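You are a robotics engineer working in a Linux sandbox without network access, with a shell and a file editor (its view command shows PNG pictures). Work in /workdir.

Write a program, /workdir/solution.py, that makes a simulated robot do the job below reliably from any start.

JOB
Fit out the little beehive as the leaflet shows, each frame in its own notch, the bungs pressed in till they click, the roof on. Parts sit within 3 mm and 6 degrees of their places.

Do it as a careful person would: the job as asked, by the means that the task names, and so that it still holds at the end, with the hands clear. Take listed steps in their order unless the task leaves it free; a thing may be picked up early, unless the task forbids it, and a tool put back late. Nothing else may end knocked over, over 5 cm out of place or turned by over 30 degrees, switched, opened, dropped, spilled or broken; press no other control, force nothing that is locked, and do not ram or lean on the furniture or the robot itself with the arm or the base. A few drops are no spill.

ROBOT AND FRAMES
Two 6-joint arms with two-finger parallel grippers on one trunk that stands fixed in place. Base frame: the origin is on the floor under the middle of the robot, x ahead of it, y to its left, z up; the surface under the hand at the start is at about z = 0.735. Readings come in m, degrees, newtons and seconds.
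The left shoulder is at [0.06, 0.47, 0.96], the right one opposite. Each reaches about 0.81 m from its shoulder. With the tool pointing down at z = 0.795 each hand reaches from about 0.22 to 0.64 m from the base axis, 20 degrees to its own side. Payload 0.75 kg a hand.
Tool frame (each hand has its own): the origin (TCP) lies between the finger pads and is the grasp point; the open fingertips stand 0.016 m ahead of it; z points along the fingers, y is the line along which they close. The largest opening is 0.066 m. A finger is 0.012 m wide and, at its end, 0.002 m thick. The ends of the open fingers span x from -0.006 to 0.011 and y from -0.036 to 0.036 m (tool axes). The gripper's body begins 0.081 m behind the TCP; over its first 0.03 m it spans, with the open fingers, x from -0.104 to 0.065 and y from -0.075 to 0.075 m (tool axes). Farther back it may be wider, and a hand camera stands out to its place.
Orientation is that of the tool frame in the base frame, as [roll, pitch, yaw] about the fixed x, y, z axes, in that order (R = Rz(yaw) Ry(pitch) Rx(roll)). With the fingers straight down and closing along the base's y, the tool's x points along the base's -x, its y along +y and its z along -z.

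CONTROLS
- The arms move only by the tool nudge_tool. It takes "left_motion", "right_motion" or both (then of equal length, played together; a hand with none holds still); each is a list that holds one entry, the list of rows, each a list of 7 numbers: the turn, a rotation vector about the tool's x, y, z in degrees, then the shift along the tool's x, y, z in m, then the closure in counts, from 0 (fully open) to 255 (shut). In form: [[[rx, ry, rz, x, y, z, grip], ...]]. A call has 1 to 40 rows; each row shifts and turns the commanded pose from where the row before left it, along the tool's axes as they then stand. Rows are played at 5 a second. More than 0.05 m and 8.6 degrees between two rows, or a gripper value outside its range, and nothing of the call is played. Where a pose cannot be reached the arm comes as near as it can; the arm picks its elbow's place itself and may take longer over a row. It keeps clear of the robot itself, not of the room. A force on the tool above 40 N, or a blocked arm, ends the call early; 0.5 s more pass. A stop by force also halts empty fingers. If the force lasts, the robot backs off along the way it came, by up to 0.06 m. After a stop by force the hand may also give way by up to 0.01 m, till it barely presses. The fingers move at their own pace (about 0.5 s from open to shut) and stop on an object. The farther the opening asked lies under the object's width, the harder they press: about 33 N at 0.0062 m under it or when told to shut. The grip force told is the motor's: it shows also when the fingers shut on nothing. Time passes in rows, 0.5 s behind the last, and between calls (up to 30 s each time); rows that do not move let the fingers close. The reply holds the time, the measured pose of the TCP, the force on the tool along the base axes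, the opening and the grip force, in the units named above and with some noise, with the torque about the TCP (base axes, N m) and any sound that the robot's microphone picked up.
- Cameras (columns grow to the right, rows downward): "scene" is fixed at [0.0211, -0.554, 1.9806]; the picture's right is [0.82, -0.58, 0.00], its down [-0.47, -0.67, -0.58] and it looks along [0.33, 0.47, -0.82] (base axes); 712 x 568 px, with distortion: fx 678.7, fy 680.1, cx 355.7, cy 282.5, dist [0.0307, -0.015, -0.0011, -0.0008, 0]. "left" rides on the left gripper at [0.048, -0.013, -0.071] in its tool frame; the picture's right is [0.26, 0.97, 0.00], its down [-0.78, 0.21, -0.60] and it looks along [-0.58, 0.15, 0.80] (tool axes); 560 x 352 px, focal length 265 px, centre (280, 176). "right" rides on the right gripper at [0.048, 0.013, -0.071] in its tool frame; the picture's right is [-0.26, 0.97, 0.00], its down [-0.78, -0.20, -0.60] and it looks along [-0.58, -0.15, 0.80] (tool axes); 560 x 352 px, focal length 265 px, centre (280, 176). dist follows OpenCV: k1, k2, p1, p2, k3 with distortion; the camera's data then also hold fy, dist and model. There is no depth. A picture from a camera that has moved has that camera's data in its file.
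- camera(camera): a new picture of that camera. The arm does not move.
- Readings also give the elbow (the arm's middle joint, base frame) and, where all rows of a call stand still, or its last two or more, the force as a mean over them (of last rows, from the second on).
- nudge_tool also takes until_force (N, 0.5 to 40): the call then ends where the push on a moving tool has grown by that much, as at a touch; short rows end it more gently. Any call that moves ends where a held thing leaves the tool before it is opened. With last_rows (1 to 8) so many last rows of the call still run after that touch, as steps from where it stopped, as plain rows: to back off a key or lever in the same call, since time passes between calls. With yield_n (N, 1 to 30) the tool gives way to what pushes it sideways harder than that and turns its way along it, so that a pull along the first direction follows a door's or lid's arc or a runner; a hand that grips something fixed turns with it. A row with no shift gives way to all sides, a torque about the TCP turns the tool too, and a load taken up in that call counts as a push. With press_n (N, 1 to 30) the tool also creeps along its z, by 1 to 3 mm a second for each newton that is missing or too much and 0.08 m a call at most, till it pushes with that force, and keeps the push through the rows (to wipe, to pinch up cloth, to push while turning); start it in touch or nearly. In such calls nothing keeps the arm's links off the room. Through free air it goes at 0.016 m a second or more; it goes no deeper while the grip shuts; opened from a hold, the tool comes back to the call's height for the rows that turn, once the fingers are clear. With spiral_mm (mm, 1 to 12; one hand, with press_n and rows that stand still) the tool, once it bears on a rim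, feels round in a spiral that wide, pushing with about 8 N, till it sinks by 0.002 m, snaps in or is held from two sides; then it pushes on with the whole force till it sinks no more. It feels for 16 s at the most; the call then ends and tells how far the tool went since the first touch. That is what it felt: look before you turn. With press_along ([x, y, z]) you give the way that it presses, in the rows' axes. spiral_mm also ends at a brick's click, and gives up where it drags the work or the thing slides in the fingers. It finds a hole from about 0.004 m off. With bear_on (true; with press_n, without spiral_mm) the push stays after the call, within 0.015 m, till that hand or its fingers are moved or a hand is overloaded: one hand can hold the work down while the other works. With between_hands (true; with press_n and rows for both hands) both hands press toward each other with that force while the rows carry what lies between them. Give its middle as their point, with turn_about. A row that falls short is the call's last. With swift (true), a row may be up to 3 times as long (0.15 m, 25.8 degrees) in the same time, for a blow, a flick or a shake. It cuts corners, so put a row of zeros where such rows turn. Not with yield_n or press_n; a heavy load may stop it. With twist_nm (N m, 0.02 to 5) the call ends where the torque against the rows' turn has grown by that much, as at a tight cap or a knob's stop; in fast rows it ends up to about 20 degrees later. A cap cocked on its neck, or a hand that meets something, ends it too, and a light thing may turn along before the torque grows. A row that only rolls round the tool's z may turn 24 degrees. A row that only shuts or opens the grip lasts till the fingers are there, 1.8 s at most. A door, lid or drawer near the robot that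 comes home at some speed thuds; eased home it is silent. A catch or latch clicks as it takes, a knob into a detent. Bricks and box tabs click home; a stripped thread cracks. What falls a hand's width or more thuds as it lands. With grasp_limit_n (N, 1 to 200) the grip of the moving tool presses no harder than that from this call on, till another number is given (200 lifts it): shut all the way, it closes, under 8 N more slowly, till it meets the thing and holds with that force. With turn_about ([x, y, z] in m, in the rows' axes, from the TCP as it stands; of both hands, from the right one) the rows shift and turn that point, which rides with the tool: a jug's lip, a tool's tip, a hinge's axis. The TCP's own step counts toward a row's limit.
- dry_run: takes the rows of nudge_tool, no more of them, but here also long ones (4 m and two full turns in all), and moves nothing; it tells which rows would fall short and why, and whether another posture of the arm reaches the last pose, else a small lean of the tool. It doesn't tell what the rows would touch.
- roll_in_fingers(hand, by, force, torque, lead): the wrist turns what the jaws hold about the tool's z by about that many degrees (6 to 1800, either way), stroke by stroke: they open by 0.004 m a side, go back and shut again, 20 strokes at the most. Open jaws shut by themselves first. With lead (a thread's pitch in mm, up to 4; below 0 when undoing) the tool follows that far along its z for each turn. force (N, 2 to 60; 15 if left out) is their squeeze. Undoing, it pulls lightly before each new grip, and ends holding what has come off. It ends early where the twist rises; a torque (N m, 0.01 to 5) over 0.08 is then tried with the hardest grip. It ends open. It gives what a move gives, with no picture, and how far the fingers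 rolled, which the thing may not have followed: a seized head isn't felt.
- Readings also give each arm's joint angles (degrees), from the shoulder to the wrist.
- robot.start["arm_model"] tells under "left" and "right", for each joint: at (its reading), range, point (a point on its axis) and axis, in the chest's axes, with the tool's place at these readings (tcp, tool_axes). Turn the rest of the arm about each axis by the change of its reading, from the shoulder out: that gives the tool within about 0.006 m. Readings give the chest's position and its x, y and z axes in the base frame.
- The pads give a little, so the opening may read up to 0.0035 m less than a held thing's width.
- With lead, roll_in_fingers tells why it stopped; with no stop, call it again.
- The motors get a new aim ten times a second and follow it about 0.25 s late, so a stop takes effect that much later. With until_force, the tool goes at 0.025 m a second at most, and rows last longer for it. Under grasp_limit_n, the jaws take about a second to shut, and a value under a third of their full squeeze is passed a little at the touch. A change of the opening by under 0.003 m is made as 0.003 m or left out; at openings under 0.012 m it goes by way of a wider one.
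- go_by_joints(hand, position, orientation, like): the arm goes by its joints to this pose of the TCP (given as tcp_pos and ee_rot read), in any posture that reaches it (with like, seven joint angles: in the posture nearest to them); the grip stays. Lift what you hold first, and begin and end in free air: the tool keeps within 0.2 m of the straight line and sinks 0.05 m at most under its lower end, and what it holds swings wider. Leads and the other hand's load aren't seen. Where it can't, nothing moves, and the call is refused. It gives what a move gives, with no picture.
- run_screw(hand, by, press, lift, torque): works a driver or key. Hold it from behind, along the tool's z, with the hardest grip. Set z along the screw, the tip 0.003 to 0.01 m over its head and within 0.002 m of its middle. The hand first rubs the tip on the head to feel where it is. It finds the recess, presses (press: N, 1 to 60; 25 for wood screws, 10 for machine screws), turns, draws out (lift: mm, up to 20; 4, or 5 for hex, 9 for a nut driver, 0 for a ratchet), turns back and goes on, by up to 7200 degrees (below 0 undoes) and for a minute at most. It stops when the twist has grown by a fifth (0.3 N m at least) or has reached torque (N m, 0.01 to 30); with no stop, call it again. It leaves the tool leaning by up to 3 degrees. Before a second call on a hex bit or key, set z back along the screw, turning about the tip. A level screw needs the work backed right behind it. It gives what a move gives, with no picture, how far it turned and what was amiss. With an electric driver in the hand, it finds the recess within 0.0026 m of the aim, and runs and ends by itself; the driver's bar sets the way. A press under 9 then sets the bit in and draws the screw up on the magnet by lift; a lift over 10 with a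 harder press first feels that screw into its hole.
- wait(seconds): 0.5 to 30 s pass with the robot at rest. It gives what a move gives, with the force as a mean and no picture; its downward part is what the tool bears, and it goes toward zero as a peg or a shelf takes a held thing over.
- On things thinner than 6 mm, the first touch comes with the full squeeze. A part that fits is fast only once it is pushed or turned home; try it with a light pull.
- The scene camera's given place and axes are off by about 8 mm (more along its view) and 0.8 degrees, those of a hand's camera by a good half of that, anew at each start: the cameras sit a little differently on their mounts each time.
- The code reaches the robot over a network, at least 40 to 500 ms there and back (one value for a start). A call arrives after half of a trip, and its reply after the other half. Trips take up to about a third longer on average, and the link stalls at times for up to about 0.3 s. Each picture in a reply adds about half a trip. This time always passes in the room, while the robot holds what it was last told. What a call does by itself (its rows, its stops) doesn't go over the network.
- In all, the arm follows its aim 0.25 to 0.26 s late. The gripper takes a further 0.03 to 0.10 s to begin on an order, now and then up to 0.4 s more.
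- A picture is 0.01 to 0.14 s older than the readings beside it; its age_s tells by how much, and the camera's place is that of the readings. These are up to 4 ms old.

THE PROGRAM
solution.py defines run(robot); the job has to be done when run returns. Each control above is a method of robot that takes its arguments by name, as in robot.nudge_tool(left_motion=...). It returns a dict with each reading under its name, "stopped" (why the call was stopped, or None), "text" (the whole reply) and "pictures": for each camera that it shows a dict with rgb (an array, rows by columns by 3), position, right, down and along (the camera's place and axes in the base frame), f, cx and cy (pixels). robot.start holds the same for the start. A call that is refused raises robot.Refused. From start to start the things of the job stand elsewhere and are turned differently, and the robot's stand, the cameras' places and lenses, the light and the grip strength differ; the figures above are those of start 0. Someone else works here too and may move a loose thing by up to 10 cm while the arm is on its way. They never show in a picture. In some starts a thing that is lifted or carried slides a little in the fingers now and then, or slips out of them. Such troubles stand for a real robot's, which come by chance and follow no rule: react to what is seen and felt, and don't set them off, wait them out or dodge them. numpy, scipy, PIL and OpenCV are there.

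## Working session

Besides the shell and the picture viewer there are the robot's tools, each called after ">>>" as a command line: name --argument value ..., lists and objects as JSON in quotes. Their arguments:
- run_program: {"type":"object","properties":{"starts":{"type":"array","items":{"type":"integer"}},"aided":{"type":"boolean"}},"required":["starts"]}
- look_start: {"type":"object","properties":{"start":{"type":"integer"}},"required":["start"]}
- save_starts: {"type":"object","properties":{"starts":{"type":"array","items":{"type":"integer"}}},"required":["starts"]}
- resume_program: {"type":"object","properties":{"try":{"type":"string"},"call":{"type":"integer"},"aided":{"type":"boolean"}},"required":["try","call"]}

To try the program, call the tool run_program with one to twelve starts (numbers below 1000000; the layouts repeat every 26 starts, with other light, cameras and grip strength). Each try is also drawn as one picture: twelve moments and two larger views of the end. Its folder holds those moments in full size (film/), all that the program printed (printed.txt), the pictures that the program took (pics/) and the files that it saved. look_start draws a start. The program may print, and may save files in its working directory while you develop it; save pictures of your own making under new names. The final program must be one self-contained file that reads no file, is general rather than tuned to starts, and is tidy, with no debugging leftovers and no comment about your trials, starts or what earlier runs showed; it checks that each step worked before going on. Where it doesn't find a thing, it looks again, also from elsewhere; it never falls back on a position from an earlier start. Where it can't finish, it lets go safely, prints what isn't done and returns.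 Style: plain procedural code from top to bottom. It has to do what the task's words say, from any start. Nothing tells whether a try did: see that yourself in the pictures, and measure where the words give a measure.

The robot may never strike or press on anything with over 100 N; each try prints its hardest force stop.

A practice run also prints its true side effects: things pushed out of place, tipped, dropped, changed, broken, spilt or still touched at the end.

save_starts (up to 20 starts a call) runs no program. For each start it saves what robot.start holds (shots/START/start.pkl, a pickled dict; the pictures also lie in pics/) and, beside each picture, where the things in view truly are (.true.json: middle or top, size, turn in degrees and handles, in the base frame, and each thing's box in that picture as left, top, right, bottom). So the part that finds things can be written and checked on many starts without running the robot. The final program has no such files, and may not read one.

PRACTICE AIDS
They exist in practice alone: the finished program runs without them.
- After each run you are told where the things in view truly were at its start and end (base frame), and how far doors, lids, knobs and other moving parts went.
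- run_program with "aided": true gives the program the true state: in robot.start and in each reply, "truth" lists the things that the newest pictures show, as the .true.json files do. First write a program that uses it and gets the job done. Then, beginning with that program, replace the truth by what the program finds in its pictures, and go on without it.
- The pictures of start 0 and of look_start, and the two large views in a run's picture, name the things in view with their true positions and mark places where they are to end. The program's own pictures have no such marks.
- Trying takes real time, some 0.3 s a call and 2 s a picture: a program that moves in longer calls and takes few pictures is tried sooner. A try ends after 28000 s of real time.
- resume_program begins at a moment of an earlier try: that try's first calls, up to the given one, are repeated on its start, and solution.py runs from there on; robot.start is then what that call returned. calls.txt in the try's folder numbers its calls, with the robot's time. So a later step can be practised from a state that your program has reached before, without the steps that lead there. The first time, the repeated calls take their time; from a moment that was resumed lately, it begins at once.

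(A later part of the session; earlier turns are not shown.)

```bash
cd /workdir && cat src/i_move.py src/j_job.py dbg.py xr.py
```

```text
# ---------------------------------------------------------------- taking and putting

def pad_of(T):
    return apply(T, [PAD])[0]


def pad_motions(hand):
    """How the pads shift and turn in the room for a degree of each joint."""
    return np.kron(np.eye(2), tool_pose(hand)[:3, :3]) @ derivative(lambda q: tool_pose(hand, q) @ shift(PAD), arms[hand]['q'])


def creep(robot, hand, move, twist):
    """Moves the pads a little, mainly down, without turning back shoulder or elbow, which have much play."""
    scale = spread([0.15, 0.15, 0.4], 0.4)
    least = np.array([-np.inf, -12 * move[2], -12 * move[2], -np.inf, -np.inf, -np.inf])
    step = lsq_linear(np.vstack([pad_motions(hand) / scale[:, None], np.eye(6)]), np.r_[np.r_[move, twist] / scale, np.zeros(6)], (least, np.inf)).x
    if not send(robot, hand, [arms[hand]['command'] + step]):
        raise Trouble('the %s arm was stopped' % hand)


def hover(robot, hand, P):
    """Goes straight to P and ends with the joints' play taken up downward, so that the tool can creep down from there."""
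    start = tool_pose(hand)
    length, angle = apart(start, P)
    path = joints_for(hand, between(start, P, int(max(length / 0.008, angle / 3)) + 1))
    higher = path - np.outer(np.linspace(0, 1, len(path) + 1)[1:], [0, 0.7, 0.7, 0, -1.4, 0])
    if not follow(robot, hand, np.clip(np.vstack([higher, (higher[-1] + path[-1]) / 2, path[-1]]), LOWEST, HIGHEST)):
        raise Trouble('the %s arm was stopped' % hand)


def lower(robot, hand, goal, guided=False):
    """Creeps down to goal, keeping the tool over it, and stops early at a touch. Returns the height that is left."""
    arm, owed = arms[hand], 0
    while True:
        now = tool_pose(hand)
        error, twist = pad_of(goal) - pad_of(now), as_step(goal @ inverse(now))[3:]
        TRACE.append(np.r_[error * 1000, np.degrees(np.linalg.norm(twist)), owed * 1000, arm['force'][2]])  #D
        friction = 2.1 / max(lever_of(hand, arm['q']), 0.2)
        if error[2] > -0.0007 or owed > 0.018 or (owed > 0.003 and arm['force'][2] > friction + 2):
            trace()  #D
            return -error[2]
        sideways = np.clip(0.5 * error[:2], -0.0005, 0.0005) if guided else np.clip(0.8 * error[:2], -0.003, 0.003)
        down = np.clip(-0.3 * error[2], 0.0015, 0.004)
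        creep(robot, hand, np.r_[sideways, -down], 0.3 * twist * (not guided))
        owed = max(0, owed + down + pad_of(tool_pose(hand))[2] - pad_of(now)[2])


def lift(robot, hand, height):
    if not slide(robot, hand, shift(height * Z) @ tool_pose(hand), 0.006, True):
        raise Trouble('the %s arm was stopped while lifting' % hand)


def opening_for(name, P, width, gaps):
    """The widest of these openings that has room."""
    return min(next((width + gap for gap in gaps if hand_room(name, P[None], width + gap)[0] > 0.002), width + gaps[-1]), OPEN)


def measure_held(picture, hand):
    """Finds how the part sits in the fingers."""
    name, tool = arms[hand]['held'], tool_pose(hand)
    thing = things[name]
    fits = [search([(picture, model_of(name), screens(name))], tool @ thing['in tool'],
                   covariance(mm, degrees, inverse(thing['in tool']) @ shift(PAD)))
            for mm, degrees in (([1.5, 1, 1.5], [1.5, 3, 1.5]), ([6, 1.5, 6], [5, 15, 5]))]
    fit = max(fits, key=merit)
    note('held', name, 'score %.2f n %d' % (fit['score'], fit['count']), shift(-PAD) @ inverse(tool) @ fit['pose'] @ inverse(thing['in tool']) @ shift(PAD), 'width %.1f' % (arms[hand]['width'] * 1000))  #D
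    if fit['score'] < 0.4 or arms[hand]['width'] < 0.003:
        raise Trouble('the %s is not seen in the fingers' % name)
    poses = fit['pose'] @ likenesses(thing['kind'], 1)
    thing['in tool'] = inverse(tool) @ poses[apart(tool @ thing['in tool'], poses)[1].argmin()]


def take(robot, name, hand, grasp, lean, width, **_):
    """Grips a part and lifts it clear."""
    arm, thing = arms[hand], things[name]
    P = thing['pose'] @ grasp @ lean
    free_hand(robot, hand)
    arm['grip'] = opening_for(name, P, width, (0.022, 0.016, 0.012, 0.009, 0.007))
    travel(robot, hand, joints_for(hand, backed(P)))
    picture = photograph(robot, hand)
    fit = sight(picture, name)
    note('before', name, fit, inverse(thing['pose']) @ fit['pose'], 'opening', arm['grip'])  #D
    if fit['score'] < 0.45 or fit['strain'] > 30:
        thing['pose'] = None
        raise Trouble('the %s is no longer there' % name)
    note_fit(name, fit)
    if notice_changes(picture):
        raise Trouble('something near the %s has moved' % name)
    P, height = thing['pose'] @ grasp @ lean, way_out(name)
    for _ in range(3):
        hover(robot, hand, shift(ABOVE * Z) @ P)
        if lower(robot, hand, shift(0.0005 * Z) @ P) < 0.003:
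            break
        lift(robot, hand, ABOVE)
    else:
        raise Trouble('the fingers did not get down to the %s' % name)
    set_grip(robot, hand, 0)
    note('closed', arm['width'], width)  #D
    if not -0.0045 < arm['width'] - width < 0.003:
        set_grip(robot, hand, opening_for(name, P, width, (0.016, 0.012, 0.007)))
        raise Trouble('the fingers did not close on the %s' % name)
    arm['held'] = name
    thing.update({'in tool': inverse(grasp), 'width': width, 'on hive': False})
    lift(robot, hand, height)
    measure_held(photograph(robot, hand), hand)


def base_in(picture, base):
    """The pose in which the picture shows the thing that a part is to go on, or None."""
    T = things[base]['pose']
    doubt = covariance(0.8, 0.25, inverse(picture['view'] @ T))
    fit = refine([(picture, model_of(base), screens(base))], T, T, doubt, (6, 4, 3, 2, 2))
    note('base', 'score %.2f n %d strain %.1f' % (fit['score'], fit['count'], fit['strain']), inverse(T) @ fit['pose'])  #D
    return fit['pose'] if fit['score'] > 0.45 and fit['count'] > 100 else None


def aim(robot, hand, place, seat):
    """Looks at the held part and at its place; returns the tool's pose that seats it."""
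    name = arms[hand]['held']
    picture = photograph(robot, hand)
    measure_held(picture, hand)
    base = None if place['base'] == 'table' else base_in(picture, place['base'])
    return (things[place['base']]['pose'] if base is None else base) @ seat @ inverse(things[name]['in tool'])


def height_over(hand, goal):
    """How far the held part's least seated corner is above where it is with the tool at goal."""
    thing = things[arms[hand]['held']]
    corners = apply(thing['in tool'], corners_of(thing['kind']))
    return (apply(tool_pose(hand), corners) - apply(goal, corners))[:, 2].max()


def pass_gate(robot, hand, place, seat, goal, gate):
    """Lowers the held part through a narrow mouth, with a new aim whenever it catches there."""
    for attempt in range(8):
        goal = shift(random.normal(size=3) * [1, 1, 0] * 0.0003 * max(attempt - 2, 0)) @ goal
        hover(robot, hand, shift((gate + 0.012) * Z - 0.1 * place['lead'] * berth_pose(place)[:3, 0]) @ goal)
        lower(robot, hand, shift(max(gate - 0.005, 0) * Z) @ goal)
        goal = aim(robot, hand, place, seat)
        note('gate', gate, height_over(hand, goal))  #D
        if height_over(hand, goal) < max(gate - 0.002, 0.002):
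            return goal
        lift(robot, hand, 0.01)
    raise Trouble('the %s does not go into its place' % arms[hand]['held'])


def back_off(robot, hand):
    P = tool_pose(hand)
    path = np.concatenate([between(P, shift(0.012 * Z) @ P, 3), between(shift(0.012 * Z) @ P, backed(P), 4)])
    follow(robot, hand, np.clip(joints_for(hand, path), LOWEST, HIGHEST), True)


def let_go(robot, hand):
    """Opens the fingers as far as there is room and draws the hand back."""
    arm, P = arms[hand], tool_pose(hand)
    name = arm['held']
    thing = things[name]
    thing.update(pose=P @ thing['in tool'], last=pad_of(P), doubt=covariance([2, 2, 5], 3))
    set_grip(robot, hand, opening_for(name, P, thing['width'], (0.014, 0.01, 0.007, 0.005, 0.004)))
    arm['held'] = None
    back_off(robot, hand)


def way_in(hand, place):
    """With the present grip: the cost of putting the held part in a place, its seat there, and the height to let it go at."""
    name = arms[hand]['held']
    thing = things[name]
    _, q, cost = putting(hand, name, place, inverse(thing['in tool'])[None], np.array([thing['width']]))
    cost += np.abs(q - arms[hand]['q']).sum(-1) / 500
    drop, like, _ = np.unravel_index(cost.argmin(), cost.shape)
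    return cost.min(), place['pose'] @ likenesses(thing['kind'])[like], place['drops'][drop]


def put(robot, hand, place):
    """Carries the held part to a place and lets it go there."""
    name = arms[hand]['held']
    thing = things[name]
    _, seat, drop = way_in(hand, place)
    above = (place['gates'][0] + ABOVE) * Z - place['lead'] * berth_pose(place)[:3, 0]
    travel(robot, hand, joints_for(hand, shift(above) @ things[place['base']]['pose'] @ seat @ inverse(thing['in tool'])))
    goal = aim(robot, hand, place, seat)
    cost, _, drop = way_in(hand, place)
    if not np.isfinite(cost):
        raise Trouble('the %s has slid in the fingers' % name)
    for gate in place['gates']:
        goal = pass_gate(robot, hand, place, seat, goal, gate)
    left = lower(robot, hand, shift(drop * Z) @ goal, True)
    note('seated', name, 'drop', drop, 'left %.1f' % (left * 1000))  #D
    let_go(robot, hand)
    thing.update({'pose': things[place['base']]['pose'] @ seat, 'on hive': place['base'] != 'table'})


def press(robot, hand, force):
    """Pushes straight down, by steps up to this force, and tells whether something clicked."""
    arm, start = arms[hand], tool_pose(hand)
    for _ in range(0, force, 3):
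        now, motions = tool_pose(hand), pad_motions(hand)
        error, twist = pad_of(start) - pad_of(now), as_step(start @ inverse(now))[3:]
        push = -3 * motions[2] * np.degrees(1) ** 2 / STIFFNESS
        free = send(robot, hand, [arm['command'] + push + np.linalg.solve(motions, np.r_[0.3 * error[:2], 0, 0.4 * twist])])
        if clicked() or not free or arm['force'][2] > 33:
            break
    note('press', force, arm['force'], sounds[-1])  #D


def clicked():
    return any('snap' in sound or 'click' in sound for sound in sounds)


def press_home(robot, name, home):
    """Presses a bung in with the fingertips, on either side in turn, as it goes in askew. Tells whether it is home."""
    G, widths, _ = grasps_of('bung')
    options = [(hand, *putting(hand, name, home, G, widths)) for hand in HANDS]
    hand, P, _, cost = min(options, key=lambda option: option[3].min())
    P = P.reshape(-1, 4, 4)[cost.argmin()]
    tip = min(apply(P, FINGER_POINTS * [1, 0, 1]), key=lambda point: point[2])
    goal = shift(berth_pose(home)[:3, 3] + corners_of('bung')[:, 2].max() * Z - tip) @ P
    free_hand(robot, hand)
    arms[hand]['grip'] = 0.012
    travel(robot, hand, joints_for(hand, backed(goal)))
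    sounds.clear()
    heights = []
    for turn_, force in enumerate((12, 24, 27, 30, 30, 30)):
        spot = shift(0.006 * (-1) ** turn_ * np.cross(Z, P[:3, 1])) @ goal
        hover(robot, hand, shift(0.018 * Z) @ spot)
        heights.append(lower(robot, hand, spot))
        press(robot, hand, force)
        lift(robot, hand, 0.025)
        note('bung heights', np.array(heights) * 1000)  #D
        if clicked() or (turn_ > 1 and max(heights[-2:]) < 0.001):
            return True
    return False

# ---------------------------------------------------------------- the job

def is_home(name, home):
    """Whether a part sits in its place; for a bung, whether it stands in its hole."""
    kind = things[name]['kind']
    offsets = inverse(berth_pose(home)) @ things[name]['pose'] @ likenesses(kind, 1)
    miss = apply(offsets[0], [middle_of(kind)])[0] - middle_of(kind) if kind != 'landing' else offsets[0, :3, 3]
    angle = apart(np.eye(4), offsets)[1].min()
    if np.linalg.norm(miss) < 0.02: note('MISS', name, miss * 1000, angle)  #D
    if kind == 'bung':
        return np.hypot(*miss[:2]) < 0.004 and abs(miss[2]) < 0.01 and angle < 20
    return np.linalg.norm(miss) < 0.0022 and angle < 3.5


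def holder():
    return next((hand for hand, arm in arms.items() if arm['held']), None)


def set_down(robot, hand, places):
    """Puts the held part in the first of these places that its grip allows, or else in a spare one."""
    name = arms[hand]['held']
    place = next((place for place in places if np.isfinite(way_in(hand, place)[0])), None)
    if place is None:
        place = min(spare_places(name), key=lambda place: way_in(hand, place)[0], default=None)
    if place is None or not np.isfinite(way_in(hand, place)[0]):
        raise Trouble('the %s cannot be put down with this grip' % name)
    put(robot, hand, place)


def recover(robot):
    """After a step that went wrong: notes a part that has slipped out, and draws the hands back from what they are near."""
    note_readings(robot.wait(seconds=1))
    for hand, arm in arms.items():
        name = arm['held']
        if name and arm['width'] < 0.003:
            print('The %s slipped out of the fingers.' % name)
            things[name].update(pose=None, last=pad_of(tool_pose(hand)))
            arm['held'] = None
        for _ in range(4):
            if clearance(hand, arm['q'][None])[0] < 0.012:
                follow(robot, hand, eased(arm['q'], raised(hand, arm['q'], 0.03), hand), True)


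def bring(robot, name, home):
    """Goes on till a part is seen to be in its place."""
    places = [home]
    for _ in range(14):
        try:
            if not holder():
                confirm(robot, name)
                if is_home(name, home):
                    if things[name]['kind'] != 'bung' or press_home(robot, name, home):
                        return
                    continue
                move = plan_move(name, home)
                places = [move['place'], home]
                take(robot, name, **move)
            set_down(robot, holder(), places)
        except Trouble as trouble:
            print('Trying again: %s.' % trouble)
            note('TROUBLE', trouble)  #D
            recover(robot)
    raise Trouble('the %s could not be put in its place' % name)


def get_ready(robot):
    start_arms(robot)
    for hand in HANDS:
        park(robot, hand)
    picture = find_hive(robot)
    for hand in HANDS:
        calibrate_arm(robot, hand)
        park(robot, hand)
    for name, kind, _ in homes():
        put_thing(name, kind, None)
    survey(robot, picture)


def run(robot):
    left = [name for name, _, _ in homes()]
    try:
        get_ready(robot)
        for name, _, home in homes():
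            checkpoint()  #D
            bring(robot, name, home)
            left.remove(name)
    except (Trouble, robot.Refused) as trouble:
        print('Stopped: %s.' % trouble)
    for hand in HANDS:
        park(robot, hand)
    print('Not done: %s.' % ', '.join(left) if left else 'The hive is fitted out.')
# ---- debugging aids (not in the final program)
import pickle, time, os
np.set_printoptions(precision=2, suppress=True, linewidth=220)
LOG = []
def short(v):
    if isinstance(v, dict) and 'score' in v: return 'score %.2f n %d strain %.1f at %s' % (v['score'], v['count'], v['strain'], short(v['pose']))
    if isinstance(v, np.ndarray) and v.shape == (4, 4): return str(np.r_[v[:3, 3] * 1000, Rotation.from_matrix(v[:3, :3]).as_euler('xyz', degrees=True)].round(1))
    if isinstance(v, float): return '%.4g' % v
    return str(v)
CLOCK = {'t': 0, 'calls': 0}
def say(*a):
    with open('notes.txt', 'a') as f: print(*a, file=f)
def note(*a): say('[%d %.0fs]' % (CLOCK['calls'], CLOCK['t']), *map(short, a))
def draw(picture, items, scale=2, flip=True):
    im = cv2.resize((255 * (picture['rgb'][..., ::-1] / 255.) ** 0.75).astype(np.uint8), None, fx=scale, fy=scale, interpolation=cv2.INTER_CUBIC)
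    for k, (M, T) in enumerate(items):
        i = shown(picture, M, T, [it for m, it in enumerate(items) if m != k])
        for u in (project(picture, apply(picture['view'] @ T, M['points'][i])) + 0.5) * scale - 0.5:
            cv2.circle(im, (int(u[0] * 16), int(u[1] * 16)), 9, (255, 0, 255), -1, cv2.LINE_AA, 4)
    return im[::-1, ::-1].copy() if flip and 'q' in picture else im
PICS = []
class Spy:
    def __init__(s, robot): s.robot, s.start, s.Refused = robot, robot.start, robot.Refused
    def __getattr__(s, name):
        def call(**k):
            r = getattr(s.robot, name)(**k); CLOCK['calls'] += 1; CLOCK['t'] = r.get('t', CLOCK['t']); CLOCK['last'] = r
            if name == 'nudge_tool': LOG.append(dict(call=CLOCK['calls'], k=k, r={a: b for a, b in r.items() if a not in ('pictures', 'truth')}, before={h: (a['q'].copy(), a['command'].copy()) for h, a in arms.items()}))
            if r.get('truth'): CLOCK['truth'] = r['truth']
            if r.get('stopped') or 'short' in r.get('text', ''): note('STOP', r.get('stopped'), [l for l in r['text'].split('\n') if 'short' in l])
            return r
        return call
_photograph = photograph
def photograph(robot, camera):
    p = _photograph(robot, camera); p['camera'] = camera; p['call'] = CLOCK['calls']; p['truth'] = CLOCK['last'].get('truth')
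    p['things'] = {k: dict(v) for k, v in things.items()}; p['arms'] = {k: dict(v, **{'open view': None}) for k, v in arms.items()}; p['tag'] = CLOCK.get('tag')
    for old in PICS[-12:-11]:
        for k in [k for k in old if isinstance(k, tuple)]: del old[k]
    PICS.append(p); return p
def dump():
    pickle.dump(dict(pics=[{k: v for k, v in p.items() if isinstance(k, str) and k not in ('light', 'hidden', 'hsv')} for p in PICS], things=things, arms={k: dict(v, **{'open view': None}) for k, v in arms.items()}, log=LOG), open('log.pkl', 'wb'))
def load(path):
    D = pickle.load(open(path, 'rb')); things.clear(); things.update(D['things']); arms.clear(); arms.update(D['arms'])
    for i, p in enumerate(D['pics']):
        D['pics'][i] = p = dict(develop(p), view=p['view'])
        if 'q' in p: p['hidden'] = mask_of(p, finger_solids(p['width']), inverse(arms[p['camera']]['camera'] @ p['view']))
    return D
def restore(p):
    things.clear(); things.update({k: dict(v) for k, v in p['things'].items()}); arms.clear(); arms.update({k: dict(v) for k, v in p['arms'].items()})
TRACE = []
def trace():
    say('   lower', ' | '.join('%.1f %.1f %.1f r%.1f o%.0f f%.0f' % tuple(t) for t in (TRACE if len(TRACE) < 9 else TRACE[:2] + TRACE[-6:])), '(%d)' % len(TRACE)); TRACE.clear()
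def checkpoint():
    slim = {h: dict(a, **{'open view': {k: v for k, v in a['open view'].items() if k in ('f', 'cx', 'cy', 'hidden')}}) for h, a in arms.items()}
    pickle.dump(dict(things=things, arms=slim, scene=scene), open('ck%d.pkl' % CLOCK['calls'], 'wb')); note('CHECKPOINT')
def resume(path):
    D = pickle.load(open(path, 'rb')); things.update(D['things']); arms.update(D['arms']); scene.update(D['scene']); CLOCK['calls'] = int(path.split('ck')[-1][:-4])
_run = run
def run(robot):
    try: _run(Spy(robot))
    finally: dump()
```

View /workdir/start0/pics/000_scene.png

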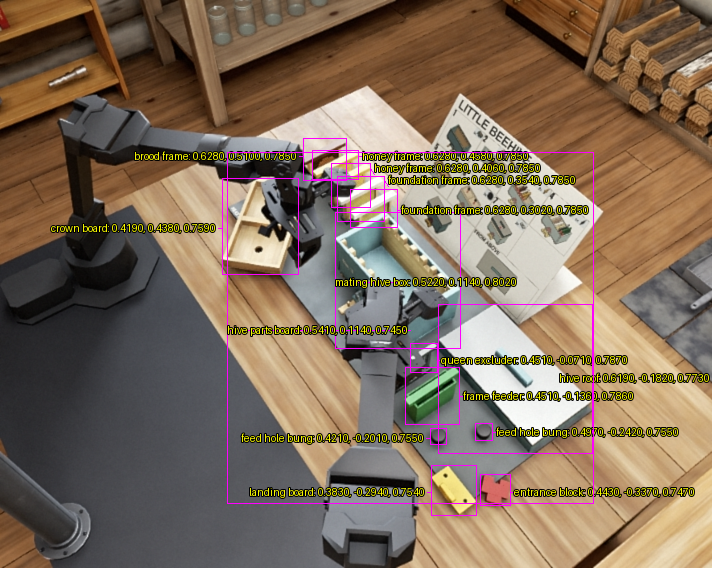

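```bash
cd /workdir && cat vw.py t42.py t43.py tr.py; ls runs/032_start2 runs/032_start9 | head -60; grep -v "^   lower" runs/032_start9/printed.txt | cut -c1-220 | sed -n 30,140p
```

```text
# vw.py run name call... : pictures with the estimate of a thing (as noted at the NEXT picture / or same) drawn in
import sys
exec(open('core.py').read()); exec(open('dbg.py').read())
from mont import mont
D=load('runs/%s/log.pkl'%sys.argv[1]); name=sys.argv[2]; ims=[]
P=D['pics']
for k,p in enumerate(P):
    if p['call'] in map(int,sys.argv[3:]):
        restore(p); n=P[min(k+1,len(P)-1)]
        hand=next((h for h,a in arms.items() if a['held']==name),None)
        T=tool_pose(hand)@n['things'][name]['in tool'] if hand else n['things'][name]['pose']
        if T is None: T=things[name]['pose']
        ims.append(draw(p,[(model_of(name),T)] if T is not None else [],scale=1.6 if 'q' in p else 1)); cv2.putText(ims[-1],str(p['call']),(5,20),0,0.7,(0,255,255),2)
mont(ims,'v/m.png',2)
import sys
exec(open('core.py').read()); exec(open('dbg.py').read())
D=pickle.load(open('runs/%s/log.pkl'%sys.argv[1],'rb'))
for p in D['pics']:
    if int(sys.argv[2])<=p['call']<=int(sys.argv[3]):
        print(p['call'],p['camera'],[a['held'] for a in p['arms'].values()],[(t['name'][:5],t['centre'],t['yaw'],t['tilt']) for t in p['truth'] or [] if any(k in t['name'] for k in sys.argv[4:]) and (t['centre'][2]>0.79)])
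# offline: redo held fits and sights of logged runs, compare with truth
import sys
exec(open('core.py').read()); exec(open('dbg.py').read())
def note(*a): pass
NAME={'honey':'honey frame','foundation':'foundation frame','brood':'brood frame','excluder':'queen excluder','feeder':'frame feeder','landing':'landing board','block':'entrance block','crown':'crown board','roof':'hive roof','bung':'feed hole bung'}
def compare(p,kind,T,W):
    c=apply(W@T,[middle_of(kind)])[0]
    ts=[t for t in p['truth'] or [] if t['name']==NAME[kind]]
    if not ts: return None
    t=min(ts,key=lambda t:np.linalg.norm(t['centre']-c))
    return np.r_[(c-t['centre'])*1000, np.degrees(np.arccos(T[2,2]))-t['tilt'], (np.degrees(np.arctan2((W@T)[1,0],(W@T)[0,0]))-t['yaw'])%180-90]
rows={}
for run in sys.argv[1:]:
    D=load('runs/%s/log.pkl'%run); P=D['pics']
    h=next(t for t in P[0]['truth'] if t['name']=='mating hive box'); H=P[1]['things']['hive']['pose']
    W=pose(turn(2,h['yaw']+90),[h['centre'][0],h['centre'][1],0.744])@shift([0.0291,0,0])@inverse(H)
    prev=None
    for k,p in enumerate(P[:130]):
        if 'q' not in p: continue
        restore(p); hand=p['camera']; name=arms[hand]['held']
        if name and prev is None or (name and not prev['arms'][hand]['held']):
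            try: measure_held(p,hand)
            except Trouble: print('fail',run,p['call']); prev=p; continue
            r=compare(p,things[name]['kind'],tool_pose(hand)@things[name]['in tool'],W)
            if r is not None: rows.setdefault('held '+things[name]['kind'],[]).append(r)
            restore(prev); arms[hand]['held']=None
            if things[name]['pose'] is not None:
                things[name]['pose']=sets_level(things[name]['pose']@shift([0,0,0.076]),things[name]['pose'][2,3]) if things[name]['kind'] in FRAMES else things[name]['pose']
                fit=sight(prev,name); r=compare(prev,things[name]['kind'],fit['pose'],W)
                if r is not None: rows.setdefault('before '+things[name]['kind'],[]).append(r)
        prev=p
for k,v in sorted(rows.items()):
    v=np.array(v); print('%-18s'%k,len(v),'median',np.median(v,0).round(1),'mad',(1.48*np.median(np.abs(v-np.median(v,0)),0)).round(1),'tilt errs',np.sort(np.abs(v[:,3]))[::-1][:8].round(1))
# truth poses in the program's world frame
from truth import things as truth
import numpy as np
from core import *
KIND={'honey frame':'honey','foundation frame':'foundation','brood frame':'brood','queen excluder':'excluder','frame feeder':'feeder','landing board':'landing','entrance block':'block','crown board':'crown','hive roof':'roof','feed hole bung':'bung'}
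def middle(kind):
    b=MODELS[kind]['boxes']; return (b[:,0].min(0)+b[:,1].max(0))/2
def true_things(T,H):
    h=[t for t in T if t['name']=='mating hive box'][0]
    Ht=pose(turn(2,h['yaw']+90),[h['centre'][0],h['centre'][1],0.744])@shift([0.0291,0,0])
    out=[]
    for t in T:
        if t['name'] in KIND:
            k=KIND[t['name']]
            out.append((k,H@inverse(Ht)@pose(turn(2,t['yaw']+90),t['centre'])@shift(-middle(k)),t['tilt']))
    return out
runs/032_start2:
calls.txt
ck126.pkl
ck443.pkl
ck53.pkl
ck531.pkl
ck683.pkl
ck771.pkl
ck90.pkl
film
film.png
log.pkl
pics
printed.txt
solution.py

runs/032_start9:
calls.txt
ck122.pkl
ck53.pkl
ck88.pkl
film
film.png
log.pkl
pics
printed.txt
solution.py
[88 297s] MISS entrance block [0.48 0.21 0.64] 1.438
[88 297s] CHECKPOINT
[90 304s] confirm landing board score 0.83 n 198 strain 0.2 at [ 382.1 -444.8  743.7   -0.1   -0.1 -114.9]
[90 304s] PLAN landing board right 3.345 0 [ 391.3 -425.2  768.7  179.9  -20.1 -114.9] True
[92 310s] before landing board score 0.76 n 238 strain 0.1 at [ 381.9 -444.8  744.     0.    -0.1 -115. ] [ 0.1 -0.2 -0.1  0.1 -0.  -0. ] opening 0.058
[100 321s] closed 0.0347 0.036
[102 323s] held landing board score 0.79 n 188 [-0.4 -0.3  0.5 -1.4 -0.1  0.3] width 34.7
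[105 334s] held landing board score 0.87 n 188 [-0.1  0.2  0.   0.5  0.1  0.2] width 34.7
[105 334s] base score 0.75 n 172 strain 0.2 [-0.1  0.1 -0.   0.1 -0.  -0.1]
[115 345s] held landing board score 0.85 n 188 [ 0.1 -0.1 -0.2 -0.5  2.4 -0.3] width 34.7
[115 345s] base score 0.75 n 190 strain 0.2 [-0.2  0.1 -0.1  0.1  0.  -0.1]
[115 345s] gate 0.013 0.01043
[118 349s] seated landing board drop 0 left 0.6
[122 357s] hive 2 score 0.77 n 1110 [-0.1  0.   0.4 -0.   0.  -0. ]
[122 357s] confirm landing board score 0.85 n 152 strain 0.1 at [453.5 -14.6 754.7   0.6  -0.    0.2]
[122 357s] MISS landing board [ 0.26 -0.29 -1.13] 0.7742
[122 357s] CHECKPOINT
[126 377s] confirm frame 5 score 0.70 n 286 strain 0.1 at [638.1 277.2 744.5   0.8  -0.2  -0.4]
[126 377s] PLAN frame 5 left 7.419 0 [ 620.1  276.3  824.7 -178.7  -55.2   -1.5] True
[128 387s] before frame 5 score 0.86 n 260 strain 0.7 at [637.8 277.  745.    0.4   0.3  -0.7] [-0.3 -0.2  0.5 -0.3  0.5 -0.3] opening 0.027
[134 396s] closed 0.0172 0.018
[136 398s] held frame 5 score 0.92 n 260 [-2.3  0.5  1.7 -1.1  2.8 -2.7] width 17.2
[138 405s] held frame 5 score 0.89 n 259 [-0.2  0.  -0.   0.1  0.3 -0.2] width 17.2
[138 405s] base score 0.72 n 658 strain 0.3 [ 0.6  0.1  0.2  0.  -0.1 -0.1]
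[147 414s] held frame 5 score 0.90 n 259 [ 0.  -0.  -0.   0.   0.1  0. ] width 17.2
[147 414s] base score 0.72 n 730 strain 0.2 [ 0.1  0.3  0.2  0.  -0.  -0. ]
[147 414s] gate 0.0891 0.08472
[155 424s] held frame 5 score 0.89 n 236 [ 0.9 -0.3 -0.4 -0.  -0.7  0.1] width 17.2
[155 424s] base score 0.76 n 827 strain 0.3 [ 0.2  0.  -0.1 -0.  -0.  -0. ]
[155 424s] gate 0.018 0.01564
[160 430s] seated frame 5 drop 0.009 left -1.1
[164 438s] hive 2 score 0.72 n 1076 [ 0.3  0.5 -0.1 -0.  -0.   0. ]
[164 438s] confirm frame 5 score 0.75 n 227 strain 0.6 at [557.7  46.9 773.4  -0.8   0.3  -0.6]
[164 438s] PLAN frame 5 left 7.54 0 [547.4  48.2 855.7 178.8 -44.7   0.3] False
[166 444s] before frame 5 score 0.93 n 277 strain 2.6 at [558.   45.6 774.2  -2.   -0.2  -0.2] [ 0.3 -1.3  0.8 -1.2 -0.5  0.3] opening 0.04
[172 452s] closed 0.0172 0.018
[174 456s] held frame 5 score 0.83 n 209 [-1.1  0.7  2.  -1.6  3.1 -2.3] width 17.2
[176 459s] held frame 5 score 0.86 n 267 [ 0.  -0.  -0.   0.1 -0.1 -0. ] width 17.2
[176 459s] base score 0.75 n 714 strain 0.7 [ 0.6  0.6  0.1  0.  -0.1  0. ]
[185 468s] held frame 5 score 0.84 n 270 [ 0.  -0.   0.   0.  -0.1  0. ] width 17.2
[185 468s] base score 0.76 n 798 strain 0.4 [ 0.3  0.3 -0.  -0.  -0.1 -0. ]
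[185 468s] gate 0.0891 0.08552
[194 479s] held frame 5 score 0.85 n 254 [ 0.8 -0.3 -0.3  0.2 -0.1 -0.1] width 17.2
[194 479s] base score 0.79 n 779 strain 2.2 [ 0.9  0.6 -0.  -0.  -0.1 -0.1]
[194 479s] gate 0.018 0.0145
[202 488s] seated frame 5 drop 0 left 2.2
[206 496s] hive 2 score 0.73 n 968 [ 1.   0.3  0.2 -0.1 -0.  -0.3]
[206 496s] HIVE MOVED [ 0.6  0.5  0.   0.   0.  -0.3]
[206 496s] confirm frame 5 score 0.68 n 260 strain 1.0 at [558.3  48.1 775.5  -1.3  -0.3  -0.5]
[206 496s] PLAN frame 5 left 11.82 0 [ 537.8   50.3  863.3 -177.8   55.3 -178.7] True
[208 506s] before frame 5 score 0.79 n 116 strain 1.7 at [558.   47.7 774.4  -0.5   0.2  -0.3] [-0.3 -0.4 -1.1  0.7  0.5  0.2] opening 0.04
[217 517s] closed 0.0172 0.018
[219 522s] held frame 5 score 0.77 n 174 [-5.5  4.3 -0.6 -4.2  5.3 -4.3] width 17.2
[221 526s] held frame 5 score 0.85 n 223 [-2.2  0.5  3.9 -0.  -0.6  0. ] width 17.2
[221 526s] base score 0.61 n 417 strain 0.3 [ 0.3 -0.1  0.2 -0.  -0.1 -0. ]
[228 533s] held frame 5 score 0.85 n 225 [-0.3 -0.1 -0.5 -0.  -0.4  0.1] width 17.2
[228 533s] base score 0.55 n 593 strain 0.5 [ 0.3  0.1 -0.  -0.1 -0.1 -0. ]
[228 533s] gate 0.0891 0.08568
[233 540s] held frame 5 score 0.75 n 105 [-1.7 -1.  -4.5  0.2 -0.4  0.4] width 17.2
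[233 540s] base score 0.59 n 749 strain 2.9 [-0.5  0.2 -0.1 -0.1  0.3  0. ]
[233 540s] gate 0.018 0.03199
[237 545s] held frame 5 score 0.67 n 88 [-0.5  0.1  0.8 -0.1  0.2  0. ] width 17.2
[237 545s] base score 0.56 n 804 strain 2.3 [-0.3 -0.2 -0.1 -0.2  0.3  0. ]
[237 545s] gate 0.018 0.03
[242 551s] held frame 5 score 0.77 n 80 [-0.  -0.1 -1.5 -0.6 -0.3  1. ] width 17.2
[242 551s] base score 0.61 n 743 strain 2.7 [-0.5  0.  -0.1 -0.2  0.3 -0. ]
[242 551s] gate 0.018 0.03164
[246 556s] held frame 5 score 0.71 n 103 [ 0.   0.2  1.7  0.2  0.3 -0.4] width 17.2
[246 556s] base score 0.60 n 740 strain 2.3 [-0.6 -0.3 -0.1 -0.2  0.3 -0.1]
[246 556s] gate 0.018 0.0291
[251 562s] held frame 5 score 0.75 n 84 [-0.5  0.  -1.5  0.  -0.7 -0.2] width 17.2
[251 562s] base score 0.61 n 748 strain 2.0 [-0.5 -0.5 -0.4 -0.2  0.3 -0. ]
[251 562s] gate 0.018 0.03237
[255 568s] held frame 5 score 0.74 n 103 [ 0.3 -0.1  0.4  0.3 -0.  -0.3] width 17.2
[255 568s] base score 0.55 n 811 strain 1.7 [-0.4 -0.3 -0.2 -0.2  0.2 -0. ]
[255 568s] gate 0.018 0.03067
[259 573s] held frame 5 score 0.60 n 126 [-3.4  0.1 -1.1 -0.2 -1.2  0.3] width 17.2
[259 573s] base score 0.57 n 812 strain 1.9 [-0.3 -0.4 -0.  -0.2  0.2 -0. ]
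[259 573s] gate 0.018 0.03557
[263 578s] held frame 5 score 0.72 n 73 [ 4.2 -0.2  2.8  0.   2.4  0.2] width 17.2
[263 578s] base score 0.57 n 818 strain 2.3 [-0.7 -0.3 -0.4 -0.1  0.3 -0.1]
[263 578s] gate 0.018 0.02988
Trying again: the frame 5 does not go into its place.
[264 580s] TROUBLE the frame 5 does not go into its place
Trying again: the frame 5 cannot be put down with this grip.
[268 587s] TROUBLE the frame 5 cannot be put down with this grip
Trying again: the frame 5 cannot be put down with this grip.
[269 589s] TROUBLE the frame 5 cannot be put down with this grip
Trying again: the frame 5 cannot be put down with this grip.
[270 590s] TROUBLE the frame 5 cannot be put down with this grip
Trying again: the frame 5 cannot be put down with this grip.
[271 592s] TROUBLE the frame 5 cannot be put down with this grip
Trying again: the frame 5 cannot be put down with this grip.
[272 594s] TROUBLE the frame 5 cannot be put down with this grip
Trying again: the frame 5 cannot be put down with this grip.
[273 596s] TROUBLE the frame 5 cannot be put down with this grip
Trying again: the frame 5 cannot be put down with this grip.
[274 598s] TROUBLE the frame 5 cannot be put down with this grip
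Trying again: the frame 5 cannot be put down with this grip.
[275 600s] TROUBLE the frame 5 cannot be put down with this grip
Trying again: the frame 5 cannot be put down with this grip.
[276 602s] TROUBLE the frame 5 cannot be put down with this grip
Trying again: the frame 5 cannot be put down with this grip.
[277 603s] TROUBLE the frame 5 cannot be put down with this grip
Trying again: the frame 5 cannot be put down with this grip.
[278 605s] TROUBLE the frame 5 cannot be put down with this grip
Stopped: the frame 5 could not be put in its place.
Not done: frame 5, frame 4, frame 3, frame 2, frame 1, queen excluder, feeder, crown board, first bung, second bung, roof.
```

```bash
cd /workdir && for s in 2 3 4 7; do echo == $s; grep -E "PLAN frame|MISS frame|TROUBLE|seated frame|HIVE MOVED" runs/032_start$s/printed.txt | cut -c1-160 | head -32; done
```

```text
== 2
[130 386s] PLAN frame 5 left 7.539 0 [603.2 280.4 825.3 178.  -55.    1.2] True
[161 431s] seated frame 5 drop 0.012 left 0.5
[165 437s] PLAN frame 5 left 6.354 0 [ 540.7   52.9  856.4 -177.5  -46.    -2.6] False
[203 482s] seated frame 5 drop 0 left 0.9
[207 488s] PLAN frame 5 left 6.321 0 [529.6  53.3 855.6 178.7 -44.9   0.4] False
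[268 555s] seated frame 5 drop 0 left 3.0
[272 561s] HIVE MOVED [ 1.   0.1  0.   0.   0.  -0.3]
[272 561s] PLAN frame 5 left 6.45 0 [538.   53.5 855.8 175.2 -44.8   2.5] False
[310 605s] seated frame 5 drop 0 left 0.6
[314 612s] PLAN frame 5 left 6.309 0 [531.   53.4 855.6 178.9 -44.6  -0.1] False
[351 657s] seated frame 5 drop 0 left 0.6
[355 665s] PLAN frame 5 left 6.372 0 [538.1  53.  854.7 178.9 -45.2  -0. ] False
[369 688s] TROUBLE the frame 5 has slid in the fingers
[394 714s] seated frame 5 drop 0 left 0.4
[398 721s] PLAN frame 5 right 10.35 0 [ 521.8   20.1  862.2 -178.2   50.2 -179.5] True
[439 783s] seated frame 5 drop 0 left 0.9
[443 795s] MISS frame 5 [-0.05  0.2   0.98] 0.6279
[447 814s] PLAN frame 4 left 3.985 0 [603.8 176.5 827.6 179.6 -40.4  -0. ] True
[483 858s] seated frame 4 drop 0 left 1.3
[488 873s] HIVE MOVED [-0.6 -0.1  0.   0.   0.   0.3]
[488 873s] MISS frame 4 [-0.32  0.47  3.39] 1.842
[488 873s] PLAN frame 4 right 3.139 0 [529.6 -13.5 858.3 178.  -40.8   1.4] True
[527 931s] seated frame 4 drop 0 left 1.5
[531 937s] MISS frame 4 [ 0.4  -0.61 -0.56] 2.9
[535 954s] PLAN frame 3 left 3.942 0 [ 608.   384.6  829.4 -177.6  -30.1   -1.8] True
[546 980s] TROUBLE the left arm was stopped while lifting
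[552 995s] PLAN frame 3 left 4.037 0 [ 609.2  384.9  829.2 -179.   -30.6   -0.9] True
[565 1023s] TROUBLE the frame 3 has slid in the fingers
[644 1104s] seated frame 3 drop 0 left -0.2
[648 1109s] PLAN frame 3 left 2.685 0 [531.4  53.  856.4 177.8 -34.4   0.8] True
[679 1147s] seated frame 3 drop 0 left 0.7
[683 1153s] MISS frame 3 [-0.41 -0.26  1.22] 0.5336
== 3
[132 368s] PLAN frame 5 left 9.758 0 [607.3 272.  825.9 179.2 -50.5   0.8] False
[166 416s] seated frame 5 drop 0.009 left -2.6
[172 439s] PLAN frame 5 right 3.76 0 [ 537.3    8.6  855.4 -179.8  -44.9   -0. ] True
[236 510s] seated frame 5 drop 0 left 0.4
[240 516s] MISS frame 5 [ 0.63 -0.43  1.72] 1.066
[242 519s] PLAN frame 4 left 12.44 0 [ 596.1  167.4  829.  -179.4  -45.4   -0.2] False
[258 557s] TROUBLE the frame 4 has slid in the fingers
[283 580s] seated frame 4 drop 0.006 left -0.3
[287 587s] PLAN frame 4 left 10.58 0 [535.6  42.8 856.9 179.  -50.    0.8] False
[318 621s] seated frame 4 drop 0 left 2.4
[325 647s] HIVE MOVED [ 0.9 -0.8  0.   0.   0.  -0.2]
[325 647s] PLAN frame 4 left 11.35 0 [ 537.8   41.2  856.8 -178.5  -50.    -1.3] False
[363 701s] seated frame 4 drop 0.003 left -0.4
[369 724s] PLAN frame 4 left 11.07 0 [ 537.8   41.7  857.2 -179.3  -50.2   -0.9] False
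[410 781s] seated frame 4 drop 0 left 1.3
[416 804s] HIVE MOVED [ 0.6 -1.9  0.   0.   0.  -0.2]
[416 804s] PLAN frame 4 right 13.22 0 [530.3  39.4 861.1 178.6  54.7 178.9] True
[452 845s] seated frame 4 drop 0.006 left -0.0
[457 866s] MISS frame 4 [-1.46  0.56  2.42] 0.8696
[457 866s] PLAN frame 4 right 3.047 0 [531.7 -26.7 858.2 179.2 -35.4   0.7] True
[471 898s] TROUBLE the frame 4 cannot be put down with this grip
[473 902s] TROUBLE the frame 4 cannot be put down with this grip
[474 903s] TROUBLE the frame 4 cannot be put down with this grip
[475 905s] TROUBLE the frame 4 cannot be put down with this grip
[476 906s] TROUBLE the frame 4 cannot be put down with this grip
[477 908s] TROUBLE the frame 4 cannot be put down with this grip
[478 910s] TROUBLE the frame 4 cannot be put down with this grip
[479 911s] TROUBLE the frame 4 cannot be put down with this grip
== 4
[136 444s] PLAN frame 5 left 7.271 0 [640.  277.7 824.5 178.4 -55.2   0.6] True
[169 496s] seated frame 5 drop 0.012 left 0.5
[173 504s] PLAN frame 5 left 9.584 0 [568.6  50.  855.7 173.4 -40.3   3.9] False
[214 557s] seated frame 5 drop 0 left 0.1
[221 583s] HIVE MOVED [ 0.8  0.1  0.   0.   0.  -0.2]
[221 583s] PLAN frame 5 left 11.38 0 [ 572.5   49.9  861.7 -179.7   54.5  179.8] True
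[262 649s] seated frame 5 drop 0 left 1.1
[267 671s] PLAN frame 5 left 11.33 0 [572.   15.1 861.8 179.3  54.5 178.8] True
[309 736s] seated frame 5 drop 0 left 1.4
[315 761s] PLAN frame 5 left 11.69 0 [ 555.    16.7  860.7 -179.8   50.   179.2] True
[370 845s] seated frame 5 drop 0 left 0.6
[374 856s] MISS frame 5 [ 0.49 -0.48  1.69] 0.4311
[376 859s] PLAN frame 4 left 3.749 0 [ 641.2  173.1  827.7 -179.3  -40.3   -1. ] True
[412 916s] seated frame 4 drop 0.006 left 0.6
[416 924s] MISS frame 4 [-1.2   0.1   2.75] 0.6509
[416 924s] PLAN frame 4 left 3.719 0 [561.5 -17.4 857.7 179.2 -40.2  -0.1] True
[452 971s] seated frame 4 drop 0 left 5.4
[456 979s] PLAN frame 4 left 3.747 0 [ 563.7   15.7  856.4 -179.5  -40.3   -1.1] True
[493 1027s] seated frame 4 drop 0 left 0.7
[497 1034s] PLAN frame 4 left 3.784 0 [ 563.5   15.8  856.3 -179.5  -40.4   -1. ] True
[531 1079s] seated frame 4 drop 0 left 4.1
[538 1104s] PLAN frame 4 left 3.837 0 [ 573.4   15.5  858.5 -179.4  -45.7   -1.2] True
[576 1169s] seated frame 4 drop 0 left 0.6
[580 1175s] MISS frame 4 [-0.53 -0.12  1.98] 0.5436
[582 1181s] PLAN frame 3 left 3.803 0 [ 644.8  381.5  829.  -179.2  -29.9   -0.8] True
[619 1232s] seated frame 3 drop 0 left 0.3
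[623 1239s] PLAN frame 3 left 2.564 0 [571.1  49.6 856.1 179.7 -35.3  -0.5] True
[709 1344s] seated frame 3 drop 0 left 1.0
[713 1351s] MISS frame 3 [-0.61 -0.5   1.12] 0.4148
[715 1356s] PLAN frame 2 left 2.604 0 [ 649.5  225.3  829.8 -179.1  -30.3   -1. ] True
[762 1417s] seated frame 2 drop 0 left 1.4
[766 1425s] HIVE MOVED [ 1.1  0.2  0.   0.   0.  -0.3]
== 7
[157 420s] PLAN frame 5 left 9.211 0 [617.8 273.5 825.9 180.  -50.2  -0.2] False
[191 466s] seated frame 5 drop 0.003 left -0.9
[195 472s] PLAN frame 5 right 3.775 0 [539.8  11.8 856.6 179.  -45.4   0.8] True
[237 532s] seated frame 5 drop 0 left 2.2
[241 539s] MISS frame 5 [ 0.54 -0.42  2.58] 0.6843
[241 539s] PLAN frame 5 right 2.157 0 [542.2 -57.1 858.5 179.7 -34.6   0.6] True
[280 577s] seated frame 5 drop 0 left 1.7
[284 583s] MISS frame 5 [ 0.77 -0.64  2.21] 0.4319
[284 583s] PLAN frame 5 right 2.156 0 [542.4 -57.3 858.2 179.9 -34.6   0.3] True
[321 620s] seated frame 5 drop 0 left 1.4
[325 626s] MISS frame 5 [-0.17  4.15  3.51] 5.5
[325 626s] PLAN frame 5 right 2.265 0 [ 541.3  -56.7  859.9 -173.7  -30.7   -3.4] True
[371 671s] seated frame 5 drop 0 left 2.0
[376 689s] MISS frame 5 [ 0.42 -4.79  1.83] 7.774
[376 689s] PLAN frame 5 right 2.217 0 [541.4 -55.8 857.2 170.5 -35.1   5.8] True
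[411 738s] seated frame 5 drop 0 left 1.8
[415 747s] MISS frame 5 [-0.9   0.18  3.69] 1.456
[415 747s] PLAN frame 5 right 2.144 0 [540.1 -56.5 860.2 180.  -31.4  -0.2] True
[449 784s] seated frame 5 drop 0 left 13.7
[453 790s] HIVE MOVED [1.5 1.6 0.  0.  0.  0.2]
[453 790s] MISS frame 5 [-1.36 -3.09  3.96] 5.411
[453 790s] PLAN frame 5 right 2.203 0 [541.1 -54.4 860.2 173.9 -31.5   3.5] True
[497 834s] seated frame 5 drop 0 left 1.7
[501 842s] MISS frame 5 [ 0.32 -0.29  2.26] 1.34
[501 842s] PLAN frame 5 right 2.173 0 [544.1 -55.3 858.3 179.5 -34.    1.2] True
[539 880s] seated frame 5 drop 0 left 1.5
[543 886s] MISS frame 5 [ 0.27 -0.19  2.57] 0.7892
[543 886s] PLAN frame 5 right 2.165 0 [543.8 -55.3 858.6 179.8 -34.3   0.7] True
[577 919s] seated frame 5 drop 0 left 1.9
[581 925s] MISS frame 5 [0.84 0.4  2.85] 0.09316
[581 925s] PLAN frame 5 right 2.154 0 [ 543.8  -54.8  858.7 -179.9  -35.     0.2] True
[620 964s] seated frame 5 drop 0 left 1.9
```

```bash
cd /workdir && cat t30.py; cat truth.py; cat pfit.py | head -60
```

```text
from solution import *
from tr import true_things, truth, middle
import sys
def setup(s):
    things.clear(); start_arms(type('R',(),dict(start=pickle.load(open(f'shots/{s}/start.pkl','rb')))))
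    T=truth(s); h=[t for t in T if t['name']=='mating hive box'][0]
    H=pose(turn(2,h['yaw']+90),[h['centre'][0]+0.029,h['centre'][1],0.744])
    for n in ('hive','board','table'): put_thing(n,n,H)
    put_thing('leaflet', 'leaflet', H @ pose(turn(1, 32), [0.17, 0, -BOARD_THICKNESS])); put_thing('stand','stand',np.eye(4))
    for y in (187,239,291,343,395): put_thing('h%d'%y,'frame holder',H@shift([0.078,y/1000,0]))
    put_thing('he','excluder holder',H@shift([-0.1,-0.185,0]))
    tt=[t for t in true_things(T,H) if t[0] not in FRAMES]+[(k,H@shift([0.078,y/1000,0]),0) for k,y in zip(('foundation','foundation','honey','honey','brood'),(187,239,291,343,395))]
    for name,kind,home in homes():
        i=[k for k,t in enumerate(tt) if t[0]==kind][0]; _,U,tilt=tt.pop(i)
        if tilt>60: U=resting(kind,U[:3,:3]@ON_FACE,ground(apply(U,[middle(kind)]))[0])
        elif tilt>0: U=resting(kind,U[:3,:3],np.r_[apply(U,[middle(kind)])[0,:2],0.744])
        put_thing(name,kind,U)
if __name__=='__main__':
  for s in map(int,sys.argv[1:]):
    setup(s); out=[]; t0=time.time()
    for name,kind,home in homes():
        o=name.split()[-1][:3] if 'board' not in name else name[:3]
        for leg in range(3):
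            try: hand,P,w,place=plan_move(name,home)
            except Trouble: o+=' FAIL'; break
            G=inverse(things[name]['pose'])@P
            c=putting(hand,name,place,G[None],np.array([w]))[2]; d,l,_=np.unravel_index(c.argmin(),c.shape)
            things[name]['pose']=berth_pose(place)@likenesses(kind)[l]; E=things[name]['pose']@G
            o+=' %s%.0f(t%.0f%s o%.0f%s)'%(hand[0].upper(),PLANNED[0],np.degrees(np.arccos(-E[2,2])),'u' if E[2,0]>0 else 'd',np.hypot(*apply(G,[PAD])[0,:2])*1000,' d%d'%(3*d) if d else '')
            if place is home: break
        things[name]['pose']=berth_pose(home); out.append(o)
    print(s,'%.0fs'%(time.time()-t0),'|'.join(out),flush=True)
import json,glob,pickle,numpy as np
def things(s):
    out=[]
    for c in ['scene','left','right']:
        for t in json.load(open(f'/workdir/shots/{s}/pics/000_{c}.true.json'))['things']:
            if not any(o['name']==t['name'] and o['centre']==t['centre'] for o in out): out.append(t)
    return out
if __name__=='__main__':
  for s in range(26):
    T=things(s); h=[t for t in T if t['name']=='mating hive box'][0]
    st=pickle.load(open(f'shots/{s}/start.pkl','rb'))
    print(s,'hive',h['centre'],h['yaw'],h['size'],'cam',st['pictures']['scene']['position'],len(T))
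    if s<6:
      for t in sorted(T,key=lambda t:t['name']):
        print('   ',t['name'],np.round(np.array(t['centre'])-h['centre'],3),t['size'],t['yaw'],t['tilt'],t['foot_top_z'])
exec(open('core.py').read()); exec(open('dbg.py').read())
import sys; from mont import mont
def gather(runs, kind, near=0.33):
    out=[]
    for r in runs:
        D=load(f'runs/{r}/log.pkl')
        for p in D['pics']:
            if 'q' not in p: continue
            restore(p)
            for n,t in things.items():
                if t['kind']!=kind or t['pose'] is None: continue
                T=t['pose']
                for h,a in arms.items():
                    if a['held']==n:
                        T=tool_pose(h)@t['in tool']
                        if h!=p['camera']: p['hidden']=p['hidden']|mask_of(p,finger_solids(a['width'])+HAND_BODY,tool_pose(h)) if kind=='bung' else p['hidden']
                if np.linalg.norm(apply(p['view'],[T[:3,3]]))>near: continue
                b=screens(n)
                if len(shown(p,MODELS[kind],T,b))<40: continue
                f=search([(p,MODELS[kind],b)],T,covariance(2,1),500,2)
                if f['score']>0.5: out.append([p,f['pose'],b,T])
    return out
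def pfit(views, make, P, free, gap=2.0, rounds=(5,4,3,2,2,2), sd=3.0, pose_doubt=covariance(2,1)):
    """Gauss-Newton over shape parameters and poses; sample motion from the nearest corner-interpolated edge."""
    P=dict(P); P0=dict(P)
    for reach in rounds:
        solids,holes=make(P); M=build_model(solids,holes,gap)
        C=np.vstack([c for _,c in solids]+list(holes))/1000
        # each sample lies between two corners: find them along its direction
        d=M['along']/np.linalg.norm(M['along'],axis=1,keepdims=True); rel=C[None]-M['points'][:,None]
        s=(rel*d[:,None]).sum(2); off=np.linalg.norm(rel-s[...,None]*d[:,None],axis=2)>1e-6
        a=np.where(off|(s>0),-9,s).argmax(1); b=np.where(off|(s<=0),9,s).argmin(1); i=np.arange(len(d)); w=(-s[i,a]/(s[i,b]-s[i,a]))[:,None]
        dP=[]
        for k in free:
            s2,h2=make(dict(P,**{k:P[k]+0.01})); dC=(np.vstack([c for _,c in s2]+list(h2))/1000-C)/0.01
            dP.append(dC[a]*(1-w)+dC[b]*w)
        dP=np.array(dP); n=len(free); N=n+6*len(views); H=np.zeros((N,N)); g=np.zeros(N); sc=[]
        H[:n,:n]=np.eye(n)/sd**2; g[:n]=[(P0[k]-P[k])/sd**2 for k in free]
        for m,v in enumerate(views):
            p,T,bl,T0=v; idx=shown(p,M,T,bl); o,st,J=edge_offsets(p,M,T,idx,reach)
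            JJ=np.c_[np.einsum('ij,kij->ik',J[:,:3],dP[:,idx]),J]; wt=st/(1+(o/(0.4*reach))**2)**2*2/reach**2
            ii=np.r_[:n,n+6*m:n+6*m+6]; H[np.ix_(ii,ii)]+=JJ.T*wt@JJ; g[ii]+=JJ.T*wt@o
            pr=np.linalg.inv(pose_doubt); H[n+6*m:n+6*m+6,n+6*m:n+6*m+6]+=pr; g[n+6*m:n+6*m+6]-=pr@as_step(inverse(T0)@T)
            sc.append(np.mean(st*np.exp(-0.5*(o/0.8)**2)))
        x=np.linalg.solve(H,g)
        for j,k in enumerate(free): P[k]+=x[j]
        for m,v in enumerate(views): v[1]=v[1]@as_pose(x[n+6*m:n+6*m+6])
    S=np.sqrt(np.diag(np.linalg.inv(H))[:n])
    print(' '.join('%s=%.1f(%.1f)'%(k,P[k],s) for k,s in zip(free,S))); print('scores',np.array(sc))
    return P,build_model(*make(P),gap)
def crop(p,M,T,scale=3,size=(900,560),dots=True):
    im=draw(p,[(M,T)] if dots else [],scale,False); u=project(p,apply(p['view']@T,M['points'][shown(p,M,T)])).mean(0)*scale
    x=int(np.clip(u[0]-size[0]/2,0,im.shape[1]-size[0])); y=int(np.clip(u[1]-size[1]/2,0,im.shape[0]-size[1])); return im[y:y+size[1],x:x+size[0]]
```

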